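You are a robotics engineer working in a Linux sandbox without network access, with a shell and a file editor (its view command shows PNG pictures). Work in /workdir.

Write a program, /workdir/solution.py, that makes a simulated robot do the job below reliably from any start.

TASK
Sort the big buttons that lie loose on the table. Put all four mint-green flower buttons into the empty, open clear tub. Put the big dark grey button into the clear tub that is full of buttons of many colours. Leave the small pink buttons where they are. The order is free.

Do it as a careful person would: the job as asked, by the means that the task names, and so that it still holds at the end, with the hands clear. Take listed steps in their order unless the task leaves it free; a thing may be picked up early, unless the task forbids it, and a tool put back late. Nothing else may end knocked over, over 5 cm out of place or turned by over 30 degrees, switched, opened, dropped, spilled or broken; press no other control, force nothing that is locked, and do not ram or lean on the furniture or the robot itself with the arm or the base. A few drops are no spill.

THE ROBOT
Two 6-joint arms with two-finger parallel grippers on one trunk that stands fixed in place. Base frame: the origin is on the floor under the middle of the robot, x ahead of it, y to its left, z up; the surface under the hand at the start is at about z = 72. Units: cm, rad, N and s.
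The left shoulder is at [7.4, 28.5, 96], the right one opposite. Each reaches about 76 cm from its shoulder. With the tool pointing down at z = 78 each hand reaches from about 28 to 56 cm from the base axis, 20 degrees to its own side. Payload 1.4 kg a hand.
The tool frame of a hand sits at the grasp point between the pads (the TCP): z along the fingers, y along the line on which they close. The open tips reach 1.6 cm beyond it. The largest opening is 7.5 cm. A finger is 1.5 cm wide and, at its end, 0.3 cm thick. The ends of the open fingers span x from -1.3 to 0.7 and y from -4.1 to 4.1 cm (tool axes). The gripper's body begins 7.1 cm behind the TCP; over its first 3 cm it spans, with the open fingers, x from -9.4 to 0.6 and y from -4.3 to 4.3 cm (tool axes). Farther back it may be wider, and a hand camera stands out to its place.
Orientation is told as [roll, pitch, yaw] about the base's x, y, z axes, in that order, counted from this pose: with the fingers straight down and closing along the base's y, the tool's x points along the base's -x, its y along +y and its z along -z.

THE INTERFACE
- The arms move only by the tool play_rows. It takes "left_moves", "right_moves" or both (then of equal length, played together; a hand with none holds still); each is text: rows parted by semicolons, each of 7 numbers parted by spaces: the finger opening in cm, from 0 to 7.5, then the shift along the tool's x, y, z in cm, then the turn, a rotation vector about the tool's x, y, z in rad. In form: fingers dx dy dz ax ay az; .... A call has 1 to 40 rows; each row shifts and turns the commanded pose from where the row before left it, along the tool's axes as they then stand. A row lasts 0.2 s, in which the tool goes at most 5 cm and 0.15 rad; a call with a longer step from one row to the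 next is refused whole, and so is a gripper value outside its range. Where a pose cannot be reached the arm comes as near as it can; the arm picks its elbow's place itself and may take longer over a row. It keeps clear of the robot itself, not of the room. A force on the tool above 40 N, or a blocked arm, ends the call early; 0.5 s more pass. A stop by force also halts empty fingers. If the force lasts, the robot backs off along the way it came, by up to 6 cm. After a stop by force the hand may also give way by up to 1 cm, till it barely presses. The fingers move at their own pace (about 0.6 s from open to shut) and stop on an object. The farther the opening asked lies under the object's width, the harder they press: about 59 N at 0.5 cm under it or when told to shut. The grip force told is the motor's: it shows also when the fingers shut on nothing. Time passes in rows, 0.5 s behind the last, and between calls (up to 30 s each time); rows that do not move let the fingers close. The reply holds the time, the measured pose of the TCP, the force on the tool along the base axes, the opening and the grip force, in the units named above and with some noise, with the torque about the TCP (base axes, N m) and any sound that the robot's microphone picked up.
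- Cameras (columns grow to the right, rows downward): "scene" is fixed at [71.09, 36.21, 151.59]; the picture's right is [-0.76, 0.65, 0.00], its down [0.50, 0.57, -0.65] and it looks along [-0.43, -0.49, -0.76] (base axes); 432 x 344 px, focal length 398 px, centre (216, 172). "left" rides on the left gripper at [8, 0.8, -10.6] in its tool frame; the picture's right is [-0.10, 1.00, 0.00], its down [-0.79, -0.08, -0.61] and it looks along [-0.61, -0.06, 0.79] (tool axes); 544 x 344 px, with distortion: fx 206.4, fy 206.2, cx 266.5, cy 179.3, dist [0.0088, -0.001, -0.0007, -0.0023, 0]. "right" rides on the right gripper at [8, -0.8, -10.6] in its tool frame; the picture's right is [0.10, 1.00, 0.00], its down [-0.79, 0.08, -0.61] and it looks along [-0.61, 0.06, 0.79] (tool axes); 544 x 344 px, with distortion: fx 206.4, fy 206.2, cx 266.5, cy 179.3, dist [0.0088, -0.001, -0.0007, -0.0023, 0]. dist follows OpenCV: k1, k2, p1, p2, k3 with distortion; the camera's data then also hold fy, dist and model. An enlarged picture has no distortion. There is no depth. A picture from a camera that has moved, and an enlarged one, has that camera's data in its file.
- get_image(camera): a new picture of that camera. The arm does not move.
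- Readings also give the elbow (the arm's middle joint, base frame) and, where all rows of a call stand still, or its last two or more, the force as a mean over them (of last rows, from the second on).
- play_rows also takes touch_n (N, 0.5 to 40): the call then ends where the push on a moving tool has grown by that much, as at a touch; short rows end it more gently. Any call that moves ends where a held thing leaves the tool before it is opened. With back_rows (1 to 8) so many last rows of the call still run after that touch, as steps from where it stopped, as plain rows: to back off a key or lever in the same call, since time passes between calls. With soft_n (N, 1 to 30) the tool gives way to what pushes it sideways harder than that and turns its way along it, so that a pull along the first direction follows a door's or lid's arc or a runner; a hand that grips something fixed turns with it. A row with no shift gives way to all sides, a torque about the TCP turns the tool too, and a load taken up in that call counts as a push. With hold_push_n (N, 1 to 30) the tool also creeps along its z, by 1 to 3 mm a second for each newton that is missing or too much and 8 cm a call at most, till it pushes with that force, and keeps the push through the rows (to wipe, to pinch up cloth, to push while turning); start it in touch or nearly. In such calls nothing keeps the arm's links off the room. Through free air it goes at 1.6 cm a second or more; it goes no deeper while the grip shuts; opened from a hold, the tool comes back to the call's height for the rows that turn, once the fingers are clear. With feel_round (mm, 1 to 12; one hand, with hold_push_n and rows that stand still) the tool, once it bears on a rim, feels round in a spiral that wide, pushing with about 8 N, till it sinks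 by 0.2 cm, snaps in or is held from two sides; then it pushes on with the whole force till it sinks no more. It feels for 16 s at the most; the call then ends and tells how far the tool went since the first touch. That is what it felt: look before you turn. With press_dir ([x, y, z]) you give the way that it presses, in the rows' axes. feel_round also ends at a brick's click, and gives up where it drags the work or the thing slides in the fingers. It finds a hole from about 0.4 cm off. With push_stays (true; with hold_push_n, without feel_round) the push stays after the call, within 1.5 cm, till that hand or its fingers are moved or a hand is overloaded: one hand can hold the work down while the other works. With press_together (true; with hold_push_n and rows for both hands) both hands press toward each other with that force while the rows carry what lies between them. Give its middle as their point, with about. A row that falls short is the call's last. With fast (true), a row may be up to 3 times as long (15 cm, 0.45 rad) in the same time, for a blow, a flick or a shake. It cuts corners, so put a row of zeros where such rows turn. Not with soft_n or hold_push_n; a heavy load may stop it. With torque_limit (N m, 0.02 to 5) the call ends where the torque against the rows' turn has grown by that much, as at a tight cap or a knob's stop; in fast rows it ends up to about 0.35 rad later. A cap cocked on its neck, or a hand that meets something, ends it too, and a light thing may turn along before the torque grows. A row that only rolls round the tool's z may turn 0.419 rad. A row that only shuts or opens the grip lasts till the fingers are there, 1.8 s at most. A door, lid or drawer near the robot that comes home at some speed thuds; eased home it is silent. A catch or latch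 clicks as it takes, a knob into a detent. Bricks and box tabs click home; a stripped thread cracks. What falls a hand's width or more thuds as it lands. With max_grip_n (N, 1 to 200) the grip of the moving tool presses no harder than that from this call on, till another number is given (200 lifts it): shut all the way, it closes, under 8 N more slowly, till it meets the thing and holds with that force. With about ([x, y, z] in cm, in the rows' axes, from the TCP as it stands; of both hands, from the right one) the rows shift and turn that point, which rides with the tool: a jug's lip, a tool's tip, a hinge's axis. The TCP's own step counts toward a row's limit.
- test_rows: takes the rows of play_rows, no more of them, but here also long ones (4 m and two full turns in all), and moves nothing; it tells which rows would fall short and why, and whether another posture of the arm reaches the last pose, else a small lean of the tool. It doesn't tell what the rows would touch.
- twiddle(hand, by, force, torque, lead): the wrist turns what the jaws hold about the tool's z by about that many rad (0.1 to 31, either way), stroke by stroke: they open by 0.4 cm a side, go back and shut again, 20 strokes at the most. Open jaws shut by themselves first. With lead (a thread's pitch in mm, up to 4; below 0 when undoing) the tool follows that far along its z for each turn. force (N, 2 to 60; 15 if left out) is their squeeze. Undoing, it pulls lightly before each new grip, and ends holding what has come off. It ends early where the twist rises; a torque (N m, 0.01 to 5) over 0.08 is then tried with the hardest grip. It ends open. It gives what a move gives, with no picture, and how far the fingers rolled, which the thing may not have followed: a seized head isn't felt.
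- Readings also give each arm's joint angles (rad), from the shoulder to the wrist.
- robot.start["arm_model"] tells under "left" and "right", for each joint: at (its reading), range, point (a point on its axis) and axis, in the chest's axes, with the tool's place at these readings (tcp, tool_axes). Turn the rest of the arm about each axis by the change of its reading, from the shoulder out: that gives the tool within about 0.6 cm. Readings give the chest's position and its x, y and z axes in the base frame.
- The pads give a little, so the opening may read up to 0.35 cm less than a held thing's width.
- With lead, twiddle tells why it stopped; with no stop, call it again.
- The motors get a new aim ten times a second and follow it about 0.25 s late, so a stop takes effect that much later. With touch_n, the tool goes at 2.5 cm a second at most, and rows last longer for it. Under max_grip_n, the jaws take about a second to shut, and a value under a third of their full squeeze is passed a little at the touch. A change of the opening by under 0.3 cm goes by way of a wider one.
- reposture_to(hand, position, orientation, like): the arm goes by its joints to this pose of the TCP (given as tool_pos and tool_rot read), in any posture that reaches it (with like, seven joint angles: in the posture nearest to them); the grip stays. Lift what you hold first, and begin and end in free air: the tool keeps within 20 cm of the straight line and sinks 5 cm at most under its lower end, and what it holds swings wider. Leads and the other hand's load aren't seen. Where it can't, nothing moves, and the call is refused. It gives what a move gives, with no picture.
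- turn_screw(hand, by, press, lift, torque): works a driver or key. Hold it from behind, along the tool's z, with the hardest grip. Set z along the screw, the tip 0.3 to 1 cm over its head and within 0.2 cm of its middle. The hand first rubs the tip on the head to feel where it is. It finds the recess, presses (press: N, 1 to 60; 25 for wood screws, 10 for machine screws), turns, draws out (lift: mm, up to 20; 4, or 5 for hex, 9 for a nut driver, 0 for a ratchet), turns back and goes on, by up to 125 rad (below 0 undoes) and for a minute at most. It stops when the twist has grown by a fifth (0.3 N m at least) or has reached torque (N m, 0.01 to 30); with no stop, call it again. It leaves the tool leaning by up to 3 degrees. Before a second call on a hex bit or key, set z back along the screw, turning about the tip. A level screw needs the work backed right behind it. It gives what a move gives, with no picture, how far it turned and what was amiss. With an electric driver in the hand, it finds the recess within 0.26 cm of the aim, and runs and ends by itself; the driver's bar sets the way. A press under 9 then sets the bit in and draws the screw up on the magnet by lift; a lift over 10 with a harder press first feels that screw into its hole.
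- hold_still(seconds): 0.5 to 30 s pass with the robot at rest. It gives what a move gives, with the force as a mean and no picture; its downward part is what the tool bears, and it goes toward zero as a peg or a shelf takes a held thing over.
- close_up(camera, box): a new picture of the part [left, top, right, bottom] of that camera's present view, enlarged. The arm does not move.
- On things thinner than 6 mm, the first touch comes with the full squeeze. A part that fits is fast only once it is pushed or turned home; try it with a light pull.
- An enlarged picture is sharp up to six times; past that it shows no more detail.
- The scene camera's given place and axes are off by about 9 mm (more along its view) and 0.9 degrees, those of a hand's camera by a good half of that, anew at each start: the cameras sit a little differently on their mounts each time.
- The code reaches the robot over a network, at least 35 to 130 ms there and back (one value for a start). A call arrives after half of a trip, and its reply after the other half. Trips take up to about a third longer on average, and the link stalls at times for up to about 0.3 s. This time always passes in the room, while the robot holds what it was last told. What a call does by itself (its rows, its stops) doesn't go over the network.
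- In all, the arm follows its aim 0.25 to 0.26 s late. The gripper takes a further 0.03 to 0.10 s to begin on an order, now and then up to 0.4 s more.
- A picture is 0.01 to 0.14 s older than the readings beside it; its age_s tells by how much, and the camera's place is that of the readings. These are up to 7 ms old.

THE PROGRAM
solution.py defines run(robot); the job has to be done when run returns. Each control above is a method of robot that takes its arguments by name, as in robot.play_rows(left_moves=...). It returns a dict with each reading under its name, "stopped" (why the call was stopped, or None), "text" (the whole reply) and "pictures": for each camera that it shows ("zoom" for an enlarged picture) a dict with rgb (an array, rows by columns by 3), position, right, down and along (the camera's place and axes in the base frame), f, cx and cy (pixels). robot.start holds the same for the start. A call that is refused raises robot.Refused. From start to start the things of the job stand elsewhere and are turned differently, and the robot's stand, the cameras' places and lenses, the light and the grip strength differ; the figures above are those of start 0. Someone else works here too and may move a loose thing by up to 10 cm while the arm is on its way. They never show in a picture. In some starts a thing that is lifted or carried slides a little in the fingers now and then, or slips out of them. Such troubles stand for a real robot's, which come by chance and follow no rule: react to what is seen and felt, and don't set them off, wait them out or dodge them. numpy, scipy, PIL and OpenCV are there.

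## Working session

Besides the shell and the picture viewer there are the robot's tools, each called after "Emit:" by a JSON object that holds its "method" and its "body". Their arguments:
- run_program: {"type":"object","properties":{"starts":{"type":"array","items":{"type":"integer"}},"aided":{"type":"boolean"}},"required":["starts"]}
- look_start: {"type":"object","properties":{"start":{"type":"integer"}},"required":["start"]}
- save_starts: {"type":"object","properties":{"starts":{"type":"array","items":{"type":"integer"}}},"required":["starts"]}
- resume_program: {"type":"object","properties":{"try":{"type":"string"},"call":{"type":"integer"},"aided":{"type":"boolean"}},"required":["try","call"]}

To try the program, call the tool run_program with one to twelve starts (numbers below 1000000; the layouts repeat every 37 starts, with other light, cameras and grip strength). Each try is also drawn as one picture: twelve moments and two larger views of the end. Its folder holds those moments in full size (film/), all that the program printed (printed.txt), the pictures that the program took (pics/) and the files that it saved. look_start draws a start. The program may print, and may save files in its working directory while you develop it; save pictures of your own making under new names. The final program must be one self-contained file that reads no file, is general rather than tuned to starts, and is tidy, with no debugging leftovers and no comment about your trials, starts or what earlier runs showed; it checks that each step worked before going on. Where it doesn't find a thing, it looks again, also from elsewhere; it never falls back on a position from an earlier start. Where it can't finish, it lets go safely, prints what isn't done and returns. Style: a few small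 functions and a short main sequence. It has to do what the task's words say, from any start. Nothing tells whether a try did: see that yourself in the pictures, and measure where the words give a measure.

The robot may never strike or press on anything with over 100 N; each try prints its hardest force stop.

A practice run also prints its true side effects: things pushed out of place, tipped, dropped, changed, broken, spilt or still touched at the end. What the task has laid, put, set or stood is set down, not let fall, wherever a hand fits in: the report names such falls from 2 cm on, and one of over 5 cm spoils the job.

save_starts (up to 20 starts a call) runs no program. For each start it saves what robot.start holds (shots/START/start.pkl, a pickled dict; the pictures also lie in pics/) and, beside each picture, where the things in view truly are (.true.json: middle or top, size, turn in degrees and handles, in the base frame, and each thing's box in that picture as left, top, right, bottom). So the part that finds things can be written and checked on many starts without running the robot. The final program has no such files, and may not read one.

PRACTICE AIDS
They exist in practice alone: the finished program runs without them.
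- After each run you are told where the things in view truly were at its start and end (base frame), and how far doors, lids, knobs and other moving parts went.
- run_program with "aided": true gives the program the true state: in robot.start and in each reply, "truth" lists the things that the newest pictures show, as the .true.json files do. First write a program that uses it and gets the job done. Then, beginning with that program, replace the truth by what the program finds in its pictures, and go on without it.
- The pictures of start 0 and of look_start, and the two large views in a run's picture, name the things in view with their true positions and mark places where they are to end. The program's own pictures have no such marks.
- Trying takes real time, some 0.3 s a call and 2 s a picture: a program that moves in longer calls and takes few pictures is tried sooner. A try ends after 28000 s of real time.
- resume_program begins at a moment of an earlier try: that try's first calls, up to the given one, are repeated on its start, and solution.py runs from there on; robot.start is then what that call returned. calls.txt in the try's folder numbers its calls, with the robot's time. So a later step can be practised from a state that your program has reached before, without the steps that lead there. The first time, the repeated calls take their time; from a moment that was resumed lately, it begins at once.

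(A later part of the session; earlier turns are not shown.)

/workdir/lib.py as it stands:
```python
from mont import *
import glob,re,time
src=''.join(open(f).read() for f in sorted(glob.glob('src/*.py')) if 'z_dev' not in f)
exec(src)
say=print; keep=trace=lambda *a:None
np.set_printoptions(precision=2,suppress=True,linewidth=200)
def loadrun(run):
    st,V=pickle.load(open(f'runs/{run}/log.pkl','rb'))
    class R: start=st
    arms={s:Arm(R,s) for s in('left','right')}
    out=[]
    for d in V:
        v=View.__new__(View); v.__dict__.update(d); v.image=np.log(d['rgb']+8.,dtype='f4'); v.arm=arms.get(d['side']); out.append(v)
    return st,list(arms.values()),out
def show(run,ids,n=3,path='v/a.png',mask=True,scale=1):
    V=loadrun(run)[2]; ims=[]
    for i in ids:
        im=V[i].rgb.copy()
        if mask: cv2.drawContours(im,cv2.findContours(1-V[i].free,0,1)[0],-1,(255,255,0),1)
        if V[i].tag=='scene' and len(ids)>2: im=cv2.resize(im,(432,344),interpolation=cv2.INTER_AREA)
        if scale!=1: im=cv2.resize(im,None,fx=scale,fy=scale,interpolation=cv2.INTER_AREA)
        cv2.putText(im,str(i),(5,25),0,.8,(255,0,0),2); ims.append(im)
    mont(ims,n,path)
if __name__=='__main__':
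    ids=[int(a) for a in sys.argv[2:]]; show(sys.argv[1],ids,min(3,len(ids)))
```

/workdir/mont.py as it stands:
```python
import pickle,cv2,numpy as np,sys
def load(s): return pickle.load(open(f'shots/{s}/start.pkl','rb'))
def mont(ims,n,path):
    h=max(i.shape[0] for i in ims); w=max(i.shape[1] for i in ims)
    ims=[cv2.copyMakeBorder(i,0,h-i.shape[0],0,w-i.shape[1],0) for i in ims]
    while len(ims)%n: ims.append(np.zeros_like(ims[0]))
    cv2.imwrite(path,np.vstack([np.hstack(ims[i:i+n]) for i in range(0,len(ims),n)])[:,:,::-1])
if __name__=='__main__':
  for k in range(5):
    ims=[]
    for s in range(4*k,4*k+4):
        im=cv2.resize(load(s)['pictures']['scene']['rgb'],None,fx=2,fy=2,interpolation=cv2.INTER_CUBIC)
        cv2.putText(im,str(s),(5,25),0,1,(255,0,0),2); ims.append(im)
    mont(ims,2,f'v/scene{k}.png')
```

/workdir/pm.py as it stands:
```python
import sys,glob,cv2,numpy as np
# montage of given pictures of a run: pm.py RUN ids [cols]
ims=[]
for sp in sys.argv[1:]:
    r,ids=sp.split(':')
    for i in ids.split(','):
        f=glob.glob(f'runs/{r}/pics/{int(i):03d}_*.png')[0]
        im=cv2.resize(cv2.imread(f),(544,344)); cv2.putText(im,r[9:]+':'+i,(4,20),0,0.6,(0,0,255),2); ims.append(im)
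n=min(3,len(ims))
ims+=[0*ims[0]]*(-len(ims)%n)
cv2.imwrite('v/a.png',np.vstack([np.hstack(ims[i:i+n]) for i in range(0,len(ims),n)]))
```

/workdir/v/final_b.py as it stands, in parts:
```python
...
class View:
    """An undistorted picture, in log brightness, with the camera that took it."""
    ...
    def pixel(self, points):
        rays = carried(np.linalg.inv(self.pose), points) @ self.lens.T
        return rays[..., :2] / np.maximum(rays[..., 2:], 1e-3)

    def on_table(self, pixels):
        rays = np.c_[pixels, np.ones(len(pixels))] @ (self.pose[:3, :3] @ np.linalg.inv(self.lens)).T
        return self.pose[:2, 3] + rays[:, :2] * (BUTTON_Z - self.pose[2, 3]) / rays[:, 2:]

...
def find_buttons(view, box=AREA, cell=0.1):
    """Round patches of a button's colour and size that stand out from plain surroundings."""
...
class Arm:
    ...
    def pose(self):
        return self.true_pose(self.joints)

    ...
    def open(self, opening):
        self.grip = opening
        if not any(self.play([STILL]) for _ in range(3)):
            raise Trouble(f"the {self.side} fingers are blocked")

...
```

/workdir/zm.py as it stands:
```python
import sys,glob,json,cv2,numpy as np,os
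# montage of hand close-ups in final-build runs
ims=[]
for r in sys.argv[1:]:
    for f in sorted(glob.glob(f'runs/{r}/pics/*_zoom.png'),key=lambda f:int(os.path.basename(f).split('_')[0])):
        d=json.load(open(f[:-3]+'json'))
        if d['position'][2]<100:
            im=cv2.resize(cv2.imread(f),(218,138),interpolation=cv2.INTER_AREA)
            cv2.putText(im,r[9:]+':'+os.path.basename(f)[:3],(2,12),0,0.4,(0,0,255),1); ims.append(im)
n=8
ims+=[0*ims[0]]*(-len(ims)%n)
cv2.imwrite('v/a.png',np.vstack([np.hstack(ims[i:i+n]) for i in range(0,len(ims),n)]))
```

View /workdir/v/a.png

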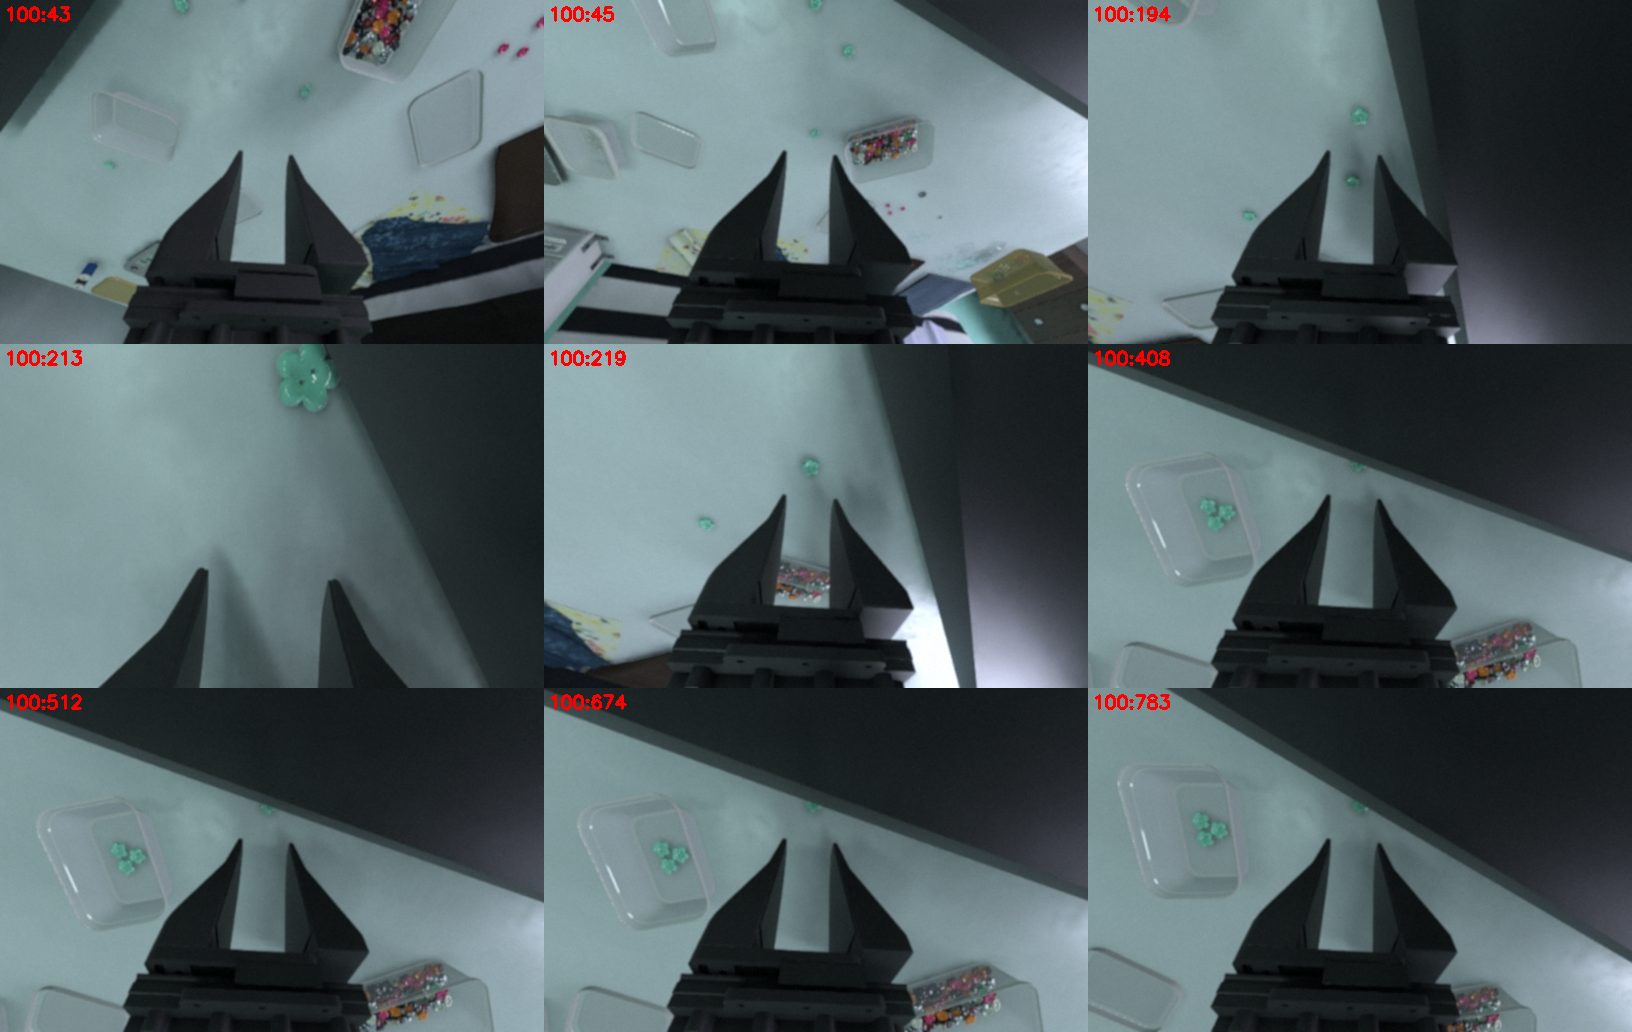

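```bash
cd /workdir && python3 - <<'E'
from lib import *
import json
def V(r,i):
    f=glob.glob(f'runs/{r}/pics/{i:03d}_*.png')[0]
    d=json.load(open(f[:-3]+'json')); d['rgb']=cv2.imread(f)[...,::-1]
    return View(d),d
r='019_start100'
for i,px in ((194,[(272,117),(265,181)]),(213,[(307,33)]),(219,[(267,122)]),(408,[(270,122)]),(783,[(272,118)]),(45,[(272,4),(304,50)])):
    v,d=V(r,i); print(i,v.pose[:3,3],v.pose[:3,2],v.on_table(np.array(px,float)), v.free.shape)
for i in (343,345,347,349,351,353,356,358,36,38,41,43,45,48,50,53):
    v,d=V(r,i); print(i,[(b.xy) for b in find_buttons(v) if b.kind=='mint' and b.xy[0]<24 and b.xy[1]>-20])
E
sed -n '190,222p' runs/019_start100/calls.txt | awk '{printf "%s:%s:%s ", $1,$2,$4}'; echo; sed -n '358,410p' runs/019_start100/calls.txt | awk '{printf "%s:%s ", $1,$4}'; cat t7.py
```

```text
194 [ 18.55 -15.32  92.85] [ 0.15  0.44 -0.89] [[ 19.39 -11.39]
 [ 22.39  -4.93]] (344, 544)
213 [ 18.43 -13.82  88.72] [ 0.14  0.29 -0.95] [[ 15.9  -15.18]] (346, 544)
219 [ 19.21 -11.1   91.55] [ 0.27  0.52 -0.81] [[22.46 -4.79]] (344, 544)
408 [ 17.55 -14.82  94.62] [ 0.18  0.07 -0.98] [[ 15.65 -14.78]] (344, 544)
783 [ 17.9  -14.66  94.8 ] [ 0.16  0.11 -0.98] [[ 15.53 -14.93]] (344, 544)
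45 [ 20.74 -10.99 107.81] [ 0.55  0.23 -0.8 ] [[ 18.48 -11.36]
 [ 21.38  -4.96]] (344, 544)
343 []
345 []
347 []
349 []
351 []
353 []
356 [array([ 14.77, -15.  ])]
358 []
36 [array([20.84, -2.71])]
38 []
41 []
43 []
45 [array([21.57, -4.88])]
48 []
50 [array([22.27, -4.89]), array([ 18.86, -11.4 ])]
53 [array([21.85, -4.36]), array([ 18.68, -10.75])]
190:255.1:play_rows 191:257.4:play_rows 192:259.2:play_rows 193:260.8:play_rows 194:261.8:play_rows 195:262.9:play_rows 196:263.8:play_rows 197:264.8:play_rows 198:265.8:play_rows 199:265.8:close_up 200:266.9:play_rows 201:267.8:play_rows 202:268.8:play_rows 203:269.8:play_rows 204:270.8:play_rows 205:271.7:play_rows 206:271.8:close_up 207:273.4:play_rows 208:275.4:play_rows 209:276.7:test_rows 210:277.9:play_rows 211:280.7:play_rows 212:283.1:play_rows 213:283.1:get_image 214:285.1:test_rows 215:286.1:play_rows 216:288.5:play_rows 217:290.3:play_rows 218:292.0:play_rows 219:293.9:play_rows 220:295.3:play_rows 221:296.3:play_rows 222:297.3:play_rows 
358:test_rows 359:test_rows 360:test_rows 361:test_rows 362:test_rows 363:test_rows 364:test_rows 365:play_rows 366:play_rows 367:get_image 368:play_rows 369:play_rows 370:play_rows 371:play_rows 372:play_rows 373:play_rows 374:get_image 375:close_up 376:close_up 377:close_up 378:close_up 379:close_up 380:close_up 381:play_rows 382:get_image 383:play_rows 384:get_image 385:play_rows 386:get_image 387:play_rows 388:get_image 389:play_rows 390:get_image 391:play_rows 392:get_image 393:play_rows 394:get_image 395:play_rows 396:get_image 397:play_rows 398:play_rows 399:play_rows 400:get_image 401:play_rows 402:get_image 403:play_rows 404:get_image 405:play_rows 406:get_image 407:play_rows 408:get_image 409:play_rows 410:get_image import pickle,numpy as np,types,json,glob,sys
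exec(open('solution.py').read().split('import pickle, time as _time')[0])
say=lambda *a:None
st=pickle.load(open('shots/0/start.pkl','rb'))
r=types.SimpleNamespace(start=st)
arms=[Arm(r,s) for s in('left','right')]
Arm.can_go=lambda s,aim,*h: all(s.posture(aim,x,0.14) is not None for x in h)
def case(kind,b,t,ang):
    tb=Table(r,arms); tub=Tub(TUB_SHAPE[kind[0]],np.array(t,float),ang,1,1); tb.tubs={kind[0]:tub}
    arm=arms[kind[1]=='mint']
    aim=plan_grasp(arm,Button(kind[1],np.array(b,float),2),tb)
    pts=carried(tool_pose(aim,0),np.vstack([finger_points(OPENING),finger_points(2)]))
    line=np.linspace([*aim.xy,BUTTON_Z],carried(tool_pose(aim,1),arm.camera),40)
    return np.round([aim.heading-arm.bearing(aim.xy),aim.tilt,tub_gaps(pts,tub,False).min(),tub_gaps(line,tub,False).min(),carried(tool_pose(aim,0),arm.camera)[0]],2)
print('36',case(('grey','grey'),(41.1,18.1),(39.1,11.5),0))
print('30',case(('grey','grey'),(38.1,16.0),(40.1,7.9),np.radians(-15)))
for b in((19,-17.8),(18.9,-10.1),(21.1,-21.7),(20.7,3.9),(20.4,-29.6),(19.3,-9.9),(22.4,-3.3),(17,-25)): print(b,case(('mint','mint'),b,(47,-22),0))
for kinds,t in((('grey','grey'),(39,10)),(('grey','mint'),(39,8)),(('mint','mint'),(40,-18))):
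  for ang in (0,0.8,1.57,2.4):
    out=[]
    for a in np.radians(np.arange(0,360,30)):
        d=np.array([np.cos(a),np.sin(a)]); rr=np.arange(0,15,0.05)
        k=np.argmax(outline_distance(rr[:,None]*d,TUB_SHAPE[kinds[0]].rim,ang)>2.0)
        b=t+rr[k]*d
        if kinds==('grey','mint') and b[1]>10: continue
        c=case(kinds,b,t,ang); out.append('%d:%.2f/%.1f/%.1f'%(round(np.degrees(a)),c[1],c[2],c[3]))
    print(kinds,ang,' '.join(out))
```

```bash
cd /workdir && cat > last.py <<'E'
import sys,glob,json,cv2,numpy as np,os
# last hand pictures (after the last release of each hand) of runs
ims=[]
for r in sorted(sum((glob.glob('runs/'+p) for p in sys.argv[1:]),[])):
    for side in ('right',):
        f=sorted(glob.glob(f'{r}/pics/*_{side}.png'),key=lambda f:int(os.path.basename(f).split('_')[0]))[-1]
        im=cv2.resize(cv2.imread(f)[50:200,185:360],None,fx=1.5,fy=1.5,interpolation=cv2.INTER_CUBIC)
        cv2.putText(im,r.split('start')[1],(2,14),0,0.5,(0,0,255),1); ims.append(im)
n=6
ims+=[0*ims[0]]*(-len(ims)%n)
cv2.imwrite('v/a.png',np.vstack([np.hstack(ims[i:i+n]) for i in range(0,len(ims),n)]))
E
python3 last.py '019_*'; cp v/a.png v/b.png; python3 zm.py 019_start104 019_start109 019_start111
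```

```text
(no output)
```

View /workdir/v/b.png

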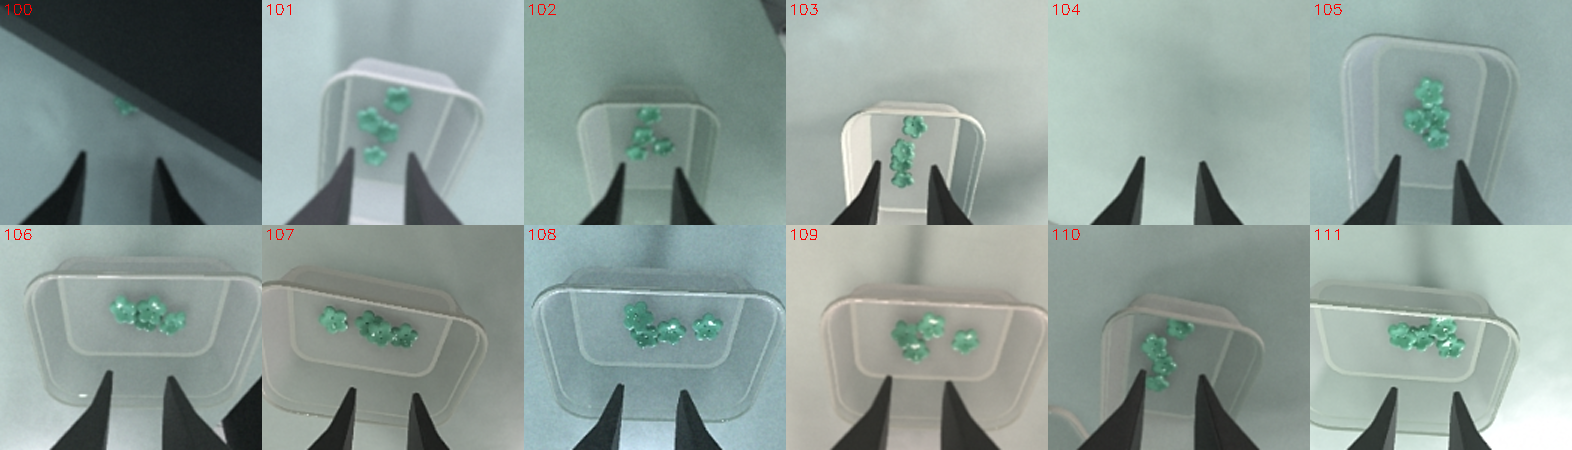

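View /workdir/v/a.png

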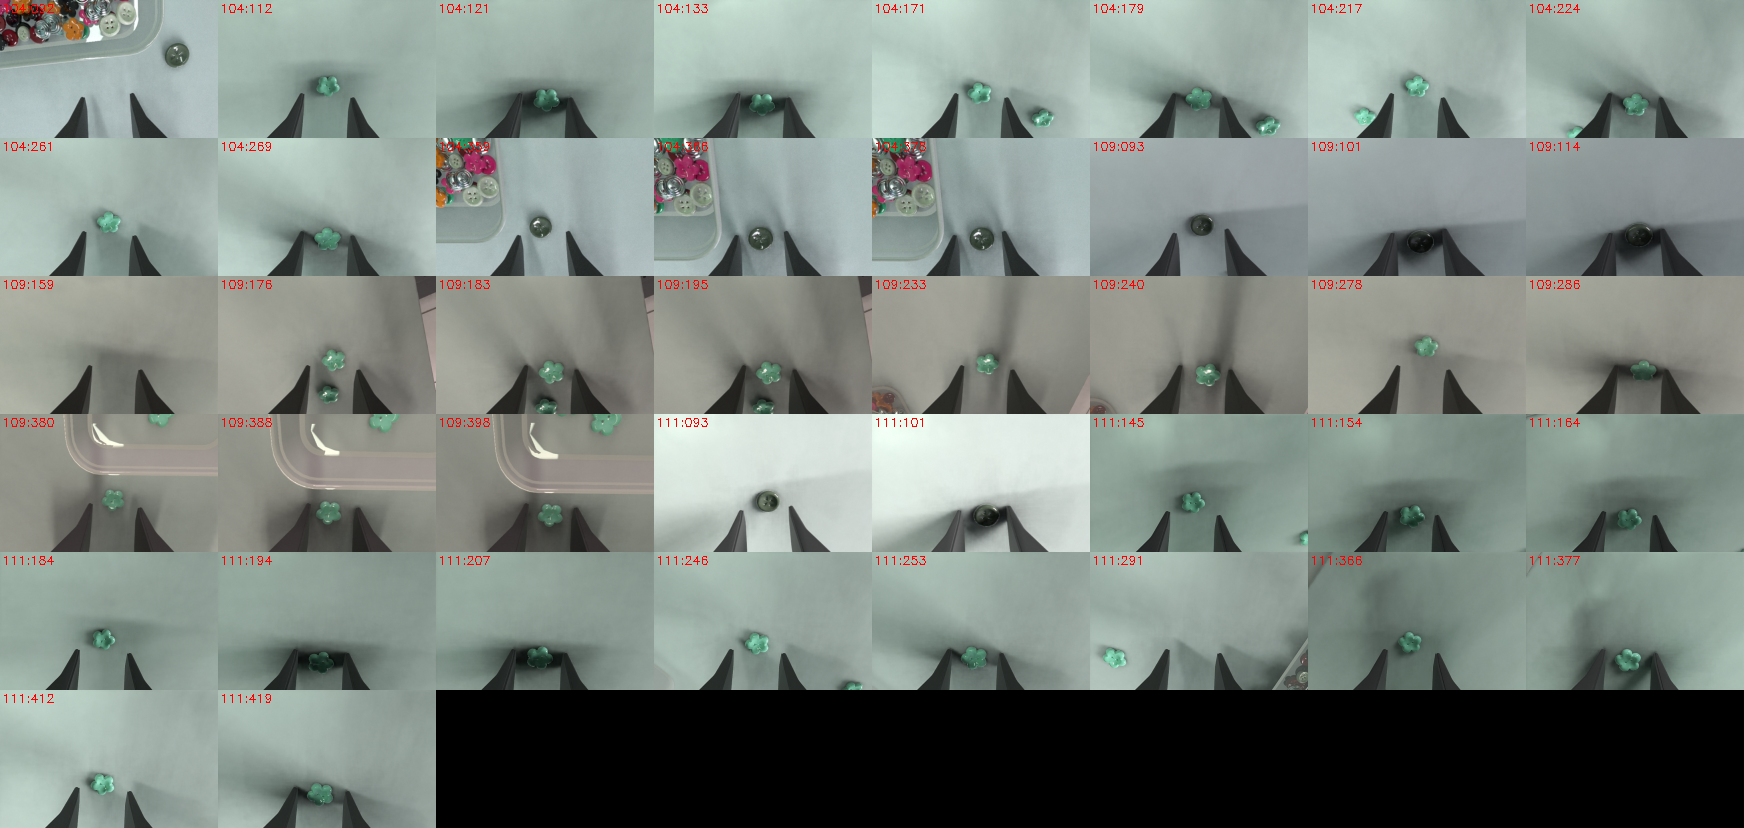

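```bash
cd /workdir && cmp solution.py v/final_b.py && echo same && ls runs/019_start104/pics | grep right.png | tr '\n' ' '; ls runs | tail -3
```

```text
same
000_right.png 039_right.png 042_right.png 044_right.png 047_right.png 049_right.png 051_right.png 054_right.png 056_right.png 073_right.png 101_right.png 141_right.png 154_right.png 159_right.png 187_right.png 200_right.png 206_right.png 232_right.png 245_right.png 250_right.png 277_right.png 290_right.png 328_right.png 330_right.png 332_right.png 334_right.png 336_right.png 338_right.png 341_right.png 343_right.png 019_start109
019_start110
019_start111
```

```bash
cd /workdir && python3 pm.py 019_start104:290 019_start100:356,213
```

```text
(no output)
```

View /workdir/v/a.png

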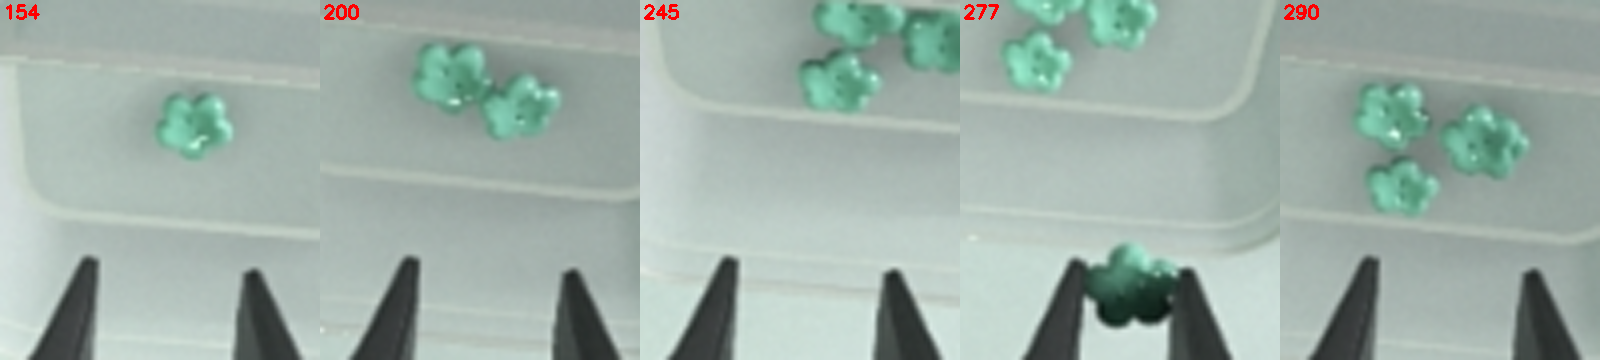

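```bash
cd /workdir && python3 - <<'E'
import cv2,numpy as np
ims=[]
for i in (154,200,245,277,290):
    im=cv2.imread(f'runs/019_start104/pics/{i}_right.png')[90:180,225:305]
    im=cv2.resize(im,None,fx=4,fy=4,interpolation=cv2.INTER_CUBIC); cv2.putText(im,str(i),(3,18),0,.6,(0,0,255),2); ims.append(im)
cv2.imwrite('v/a.png',np.hstack(ims))
E
```

```text
(no output)
```

View /workdir/v/a.png

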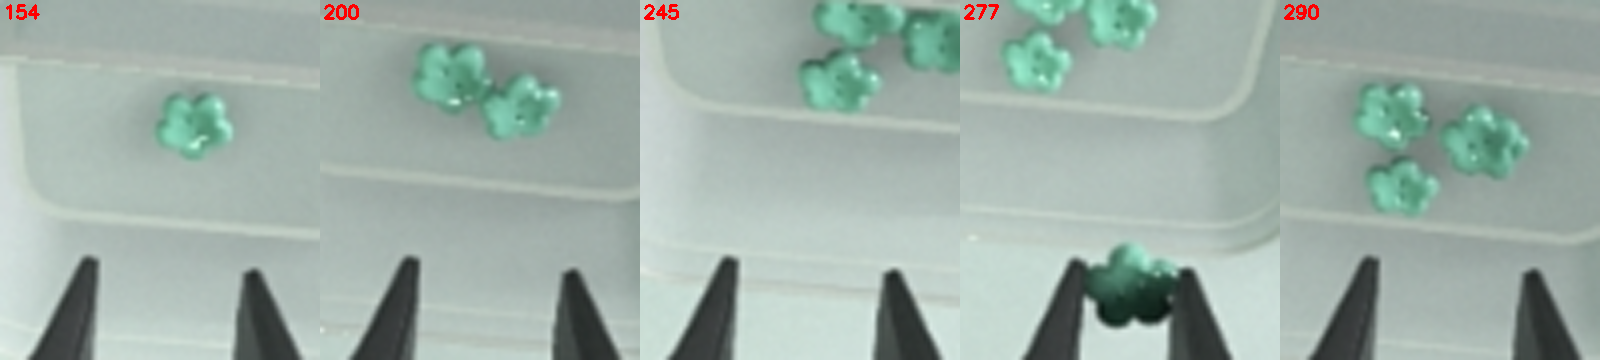

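```bash
cd /workdir && cat src/z_dev.py && python3 - <<'E'
from lib import *
import sys
rays=[]
for run in ('018_start38','018_start57','018_start39'):
    st,arms,V=loadrun(run)
    for i,v in enumerate(V):
        if i>20 and v.side and v.tag is False and v.pose[0,3]<24 and v.pose[2,3]<100 and abs(v.pose[1,3])<28:
            y=v.pose[1,3]; xs=np.arange(30,-10,-0.05)
            px=v.pixel(np.c_[xs,np.full_like(xs,y+0*xs),np.full_like(xs,72)])
            ok=(px[:,0]>2)&(px[:,0]<541)&(px[:,1]>2)&(px[:,1]<341)
            g=ndimage.map_coordinates(v.image.mean(2),px[:,::-1].T,order=1); fr=ndimage.map_coordinates(v.free,px[:,::-1].T,order=0)
            d=np.abs(ndimage.gaussian_filter1d(g,2,order=1))*ndimage.minimum_filter(ok&(fr>0),15)
            pk=[k for k in range(1,len(d)-1) if d[k]>0.02 and d[k]>=d[k-1] and d[k]>=d[k+1] and xs[k]<19]
            if pk: print(run,i,v.pose[:3,3],[(round(xs[k],1),round(float(g[k-6]),1),round(float(g[min(k+6,len(g)-1)]),1)) for k in pk][:5])
print(arms[1].limits)
E
```

```text
import pickle, time as _time
np.set_printoptions(legacy='1.25', precision=2, suppress=True, linewidth=220)
_LOG = open('dev.txt', 'w')
DEV = dict(views=[], truth=None, t=0)
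def say(*a):
    print('[%.0f]' % DEV['t'], *[('%.2f' % v if isinstance(v, (float, np.floating)) else v) for v in a], file=_LOG, flush=True)
def keep(view, tag):
    DEV['views'].append(dict(tag=tag, t=DEV['t'], rgb=np.uint8(np.clip(np.exp(view.image) - 7.5, 0, 255)), free=view.free, lens=view.lens, view=view, told_pose=view.told_pose,
        side=view.arm.side if view.arm else None, joints=view.joints, width=view.arm.width if view.arm else None, tool=view.arm.pose if view.arm else None, truth=DEV['truth']))
    say('   view', len(DEV['views']) - 1, tag)
def trace(arm, rows, reply, options):
    DEV['t'] = reply['time']
    aim, h = getattr(arm, 'last_aim', (None, None))
    e = ''
    if aim:
        d = np.linalg.solve(tool_pose(aim, arm.height), arm.pose); e = '%s %s' % (d[:2, 3], np.degrees(turn_vector(d)).round(1))
    say('   ', arm.side[0], len(rows), 'dz %.2f' % sum(r[2] for r in rows), 'h', arm.height, 'err', e, 'w', arm.width, 'F', reply[arm.side + '_force'], 'P' if options else '', (reply['stopped'] or '')[:110], [(k, v) for k, v in reply.items() if 'sound' in k or 'short' in k or 'heard' in k] or '')
class Spy:
    def __init__(s, r): s.r = r; s.start = r.start; s.Refused = r.Refused
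    def __getattr__(s, n):
        def f(**k):
            o = getattr(s.r, n)(**k)
            if o.get('pictures') and o.get('truth'): DEV['truth'] = [t for t in o['truth'] if 'spare' in t['name'] or 'tub' in t['name']]
            if n == 'test_rows' and 'every row' not in o['text']: say('    test', o['text'][:150].replace('\n', ' '))
            return o
        return f
_run = run
def run(robot):
    t0 = _time.process_time()
    try: _run(Spy(robot))
    finally:
        for d in DEV['views']: d['pose'] = d.pop('view').pose
        pickle.dump(({k: v for k, v in robot.start.items()}, DEV['views']), open('log.pkl', 'wb'))
        say('cpu %.0f' % (_time.process_time() - t0), DEV.get('sum', ''))
018_start57 111 [ 18.84 -22.27  92.17] [(np.float64(18.8), 5.2, 5.0)]
[[-2.58 -1.54  0.03 -1.54  0.03 -2.06]
 [ 3.02  2.06  3.05  1.54  3.11  2.06]]
```

```bash
cd /workdir && python3 - <<'E'
import glob,json,os
for f in sorted(glob.glob('runs/019_start100/pics/*_zoom.json')):
    d=json.load(open(f))
    if d['position'][2]<100 and int(os.path.basename(f).split('_')[0])>300: print(f,d['position'],d['along'])
E
```

```text
runs/019_start100/pics/965_zoom.json [15.69, -15.3, 89.19] [0.1391, 0.1012, -0.9851]
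```

```bash
cd /workdir && ls runs/019_start100/pics | grep -E "^9[3-7].*png" | tr '\n' ' '; python3 - <<'E'
from lib import *
import json
# edge rays of the plate, from run 100's pictures, with the turn error taken out by the flower's known place
def V(r,i):
    f=glob.glob(f'runs/{r}/pics/{i:03d}_*.png')[0]
    d=json.load(open(f[:-3]+'json')); d['rgb']=cv2.imread(f)[...,::-1]
    return View(d)
for i in (194,213,219,231,408,783,965,356,50,43,45):
    v=V('019_start100',i)
    y=-10 if i not in (213,965) else -13.; y=-3 if i==231 else y
    xs=np.arange(30,-40,-0.05)
    px=v.pixel(np.c_[xs,np.full_like(xs,y),np.full_like(xs,72)])
    ok=(px[:,0]>2)&(px[:,0]<541)&(px[:,1]>2)&(px[:,1]<341)
    g=ndimage.map_coordinates(v.image.mean(2),px[:,::-1].T,order=1)
    d=np.abs(ndimage.gaussian_filter1d(g,4,order=1))*ndimage.minimum_filter(ok,15)
    pk=[k for k in range(1,len(d)-1) if d[k]>0.012 and d[k]>=d[k-1] and d[k]>=d[k+1] and xs[k]<19]
    print(i,v.pose[:3,3],[(round(float(xs[k]),1),round(float(g[k-8]),1),round(float(g[min(k+8,len(g)-1)]),1)) for k in pk][:5])
E
python3 pm.py 019_start100:965,231,50
```

```text
965_zoom.png 194 [ 18.55 -15.32  92.85] [(15.3, 4.6, 4.0), (12.7, 3.9, 3.6)]
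213 [ 18.43 -13.82  88.72] [(15.1, 4.7, 4.0), (10.8, 3.7, 3.6)]
219 [ 19.21 -11.1   91.55] [(15.0, 4.7, 4.1)]
231 [ 19.28 -10.91  86.35] [(15.3, 4.7, 4.3)]
408 [ 17.55 -14.82  94.62] [(15.3, 4.7, 4.1), (14.3, 4.1, 3.6)]
783 [ 17.9  -14.66  94.8 ] [(18.5, 3.2, 4.6), (15.2, 4.7, 4.0), (13.8, 4.0, 3.5)]
965 [ 15.69 -15.3   89.19] [(7.7, 3.8, 3.8)]
356 [ 40.67 -22.32  99.45] [(14.2, 4.7, 4.4), (11.9, 4.0, 3.0), (6.0, 3.0, 3.5)]
50 [ 37.93 -19.38  99.95] [(14.5, 4.8, 4.5), (12.2, 4.2, 3.1), (7.8, 3.1, 3.5)]
43 [ 25.73  -3.39 104.22] [(19.0, 4.9, 4.7)]
45 [ 20.74 -10.99 107.81] []
```

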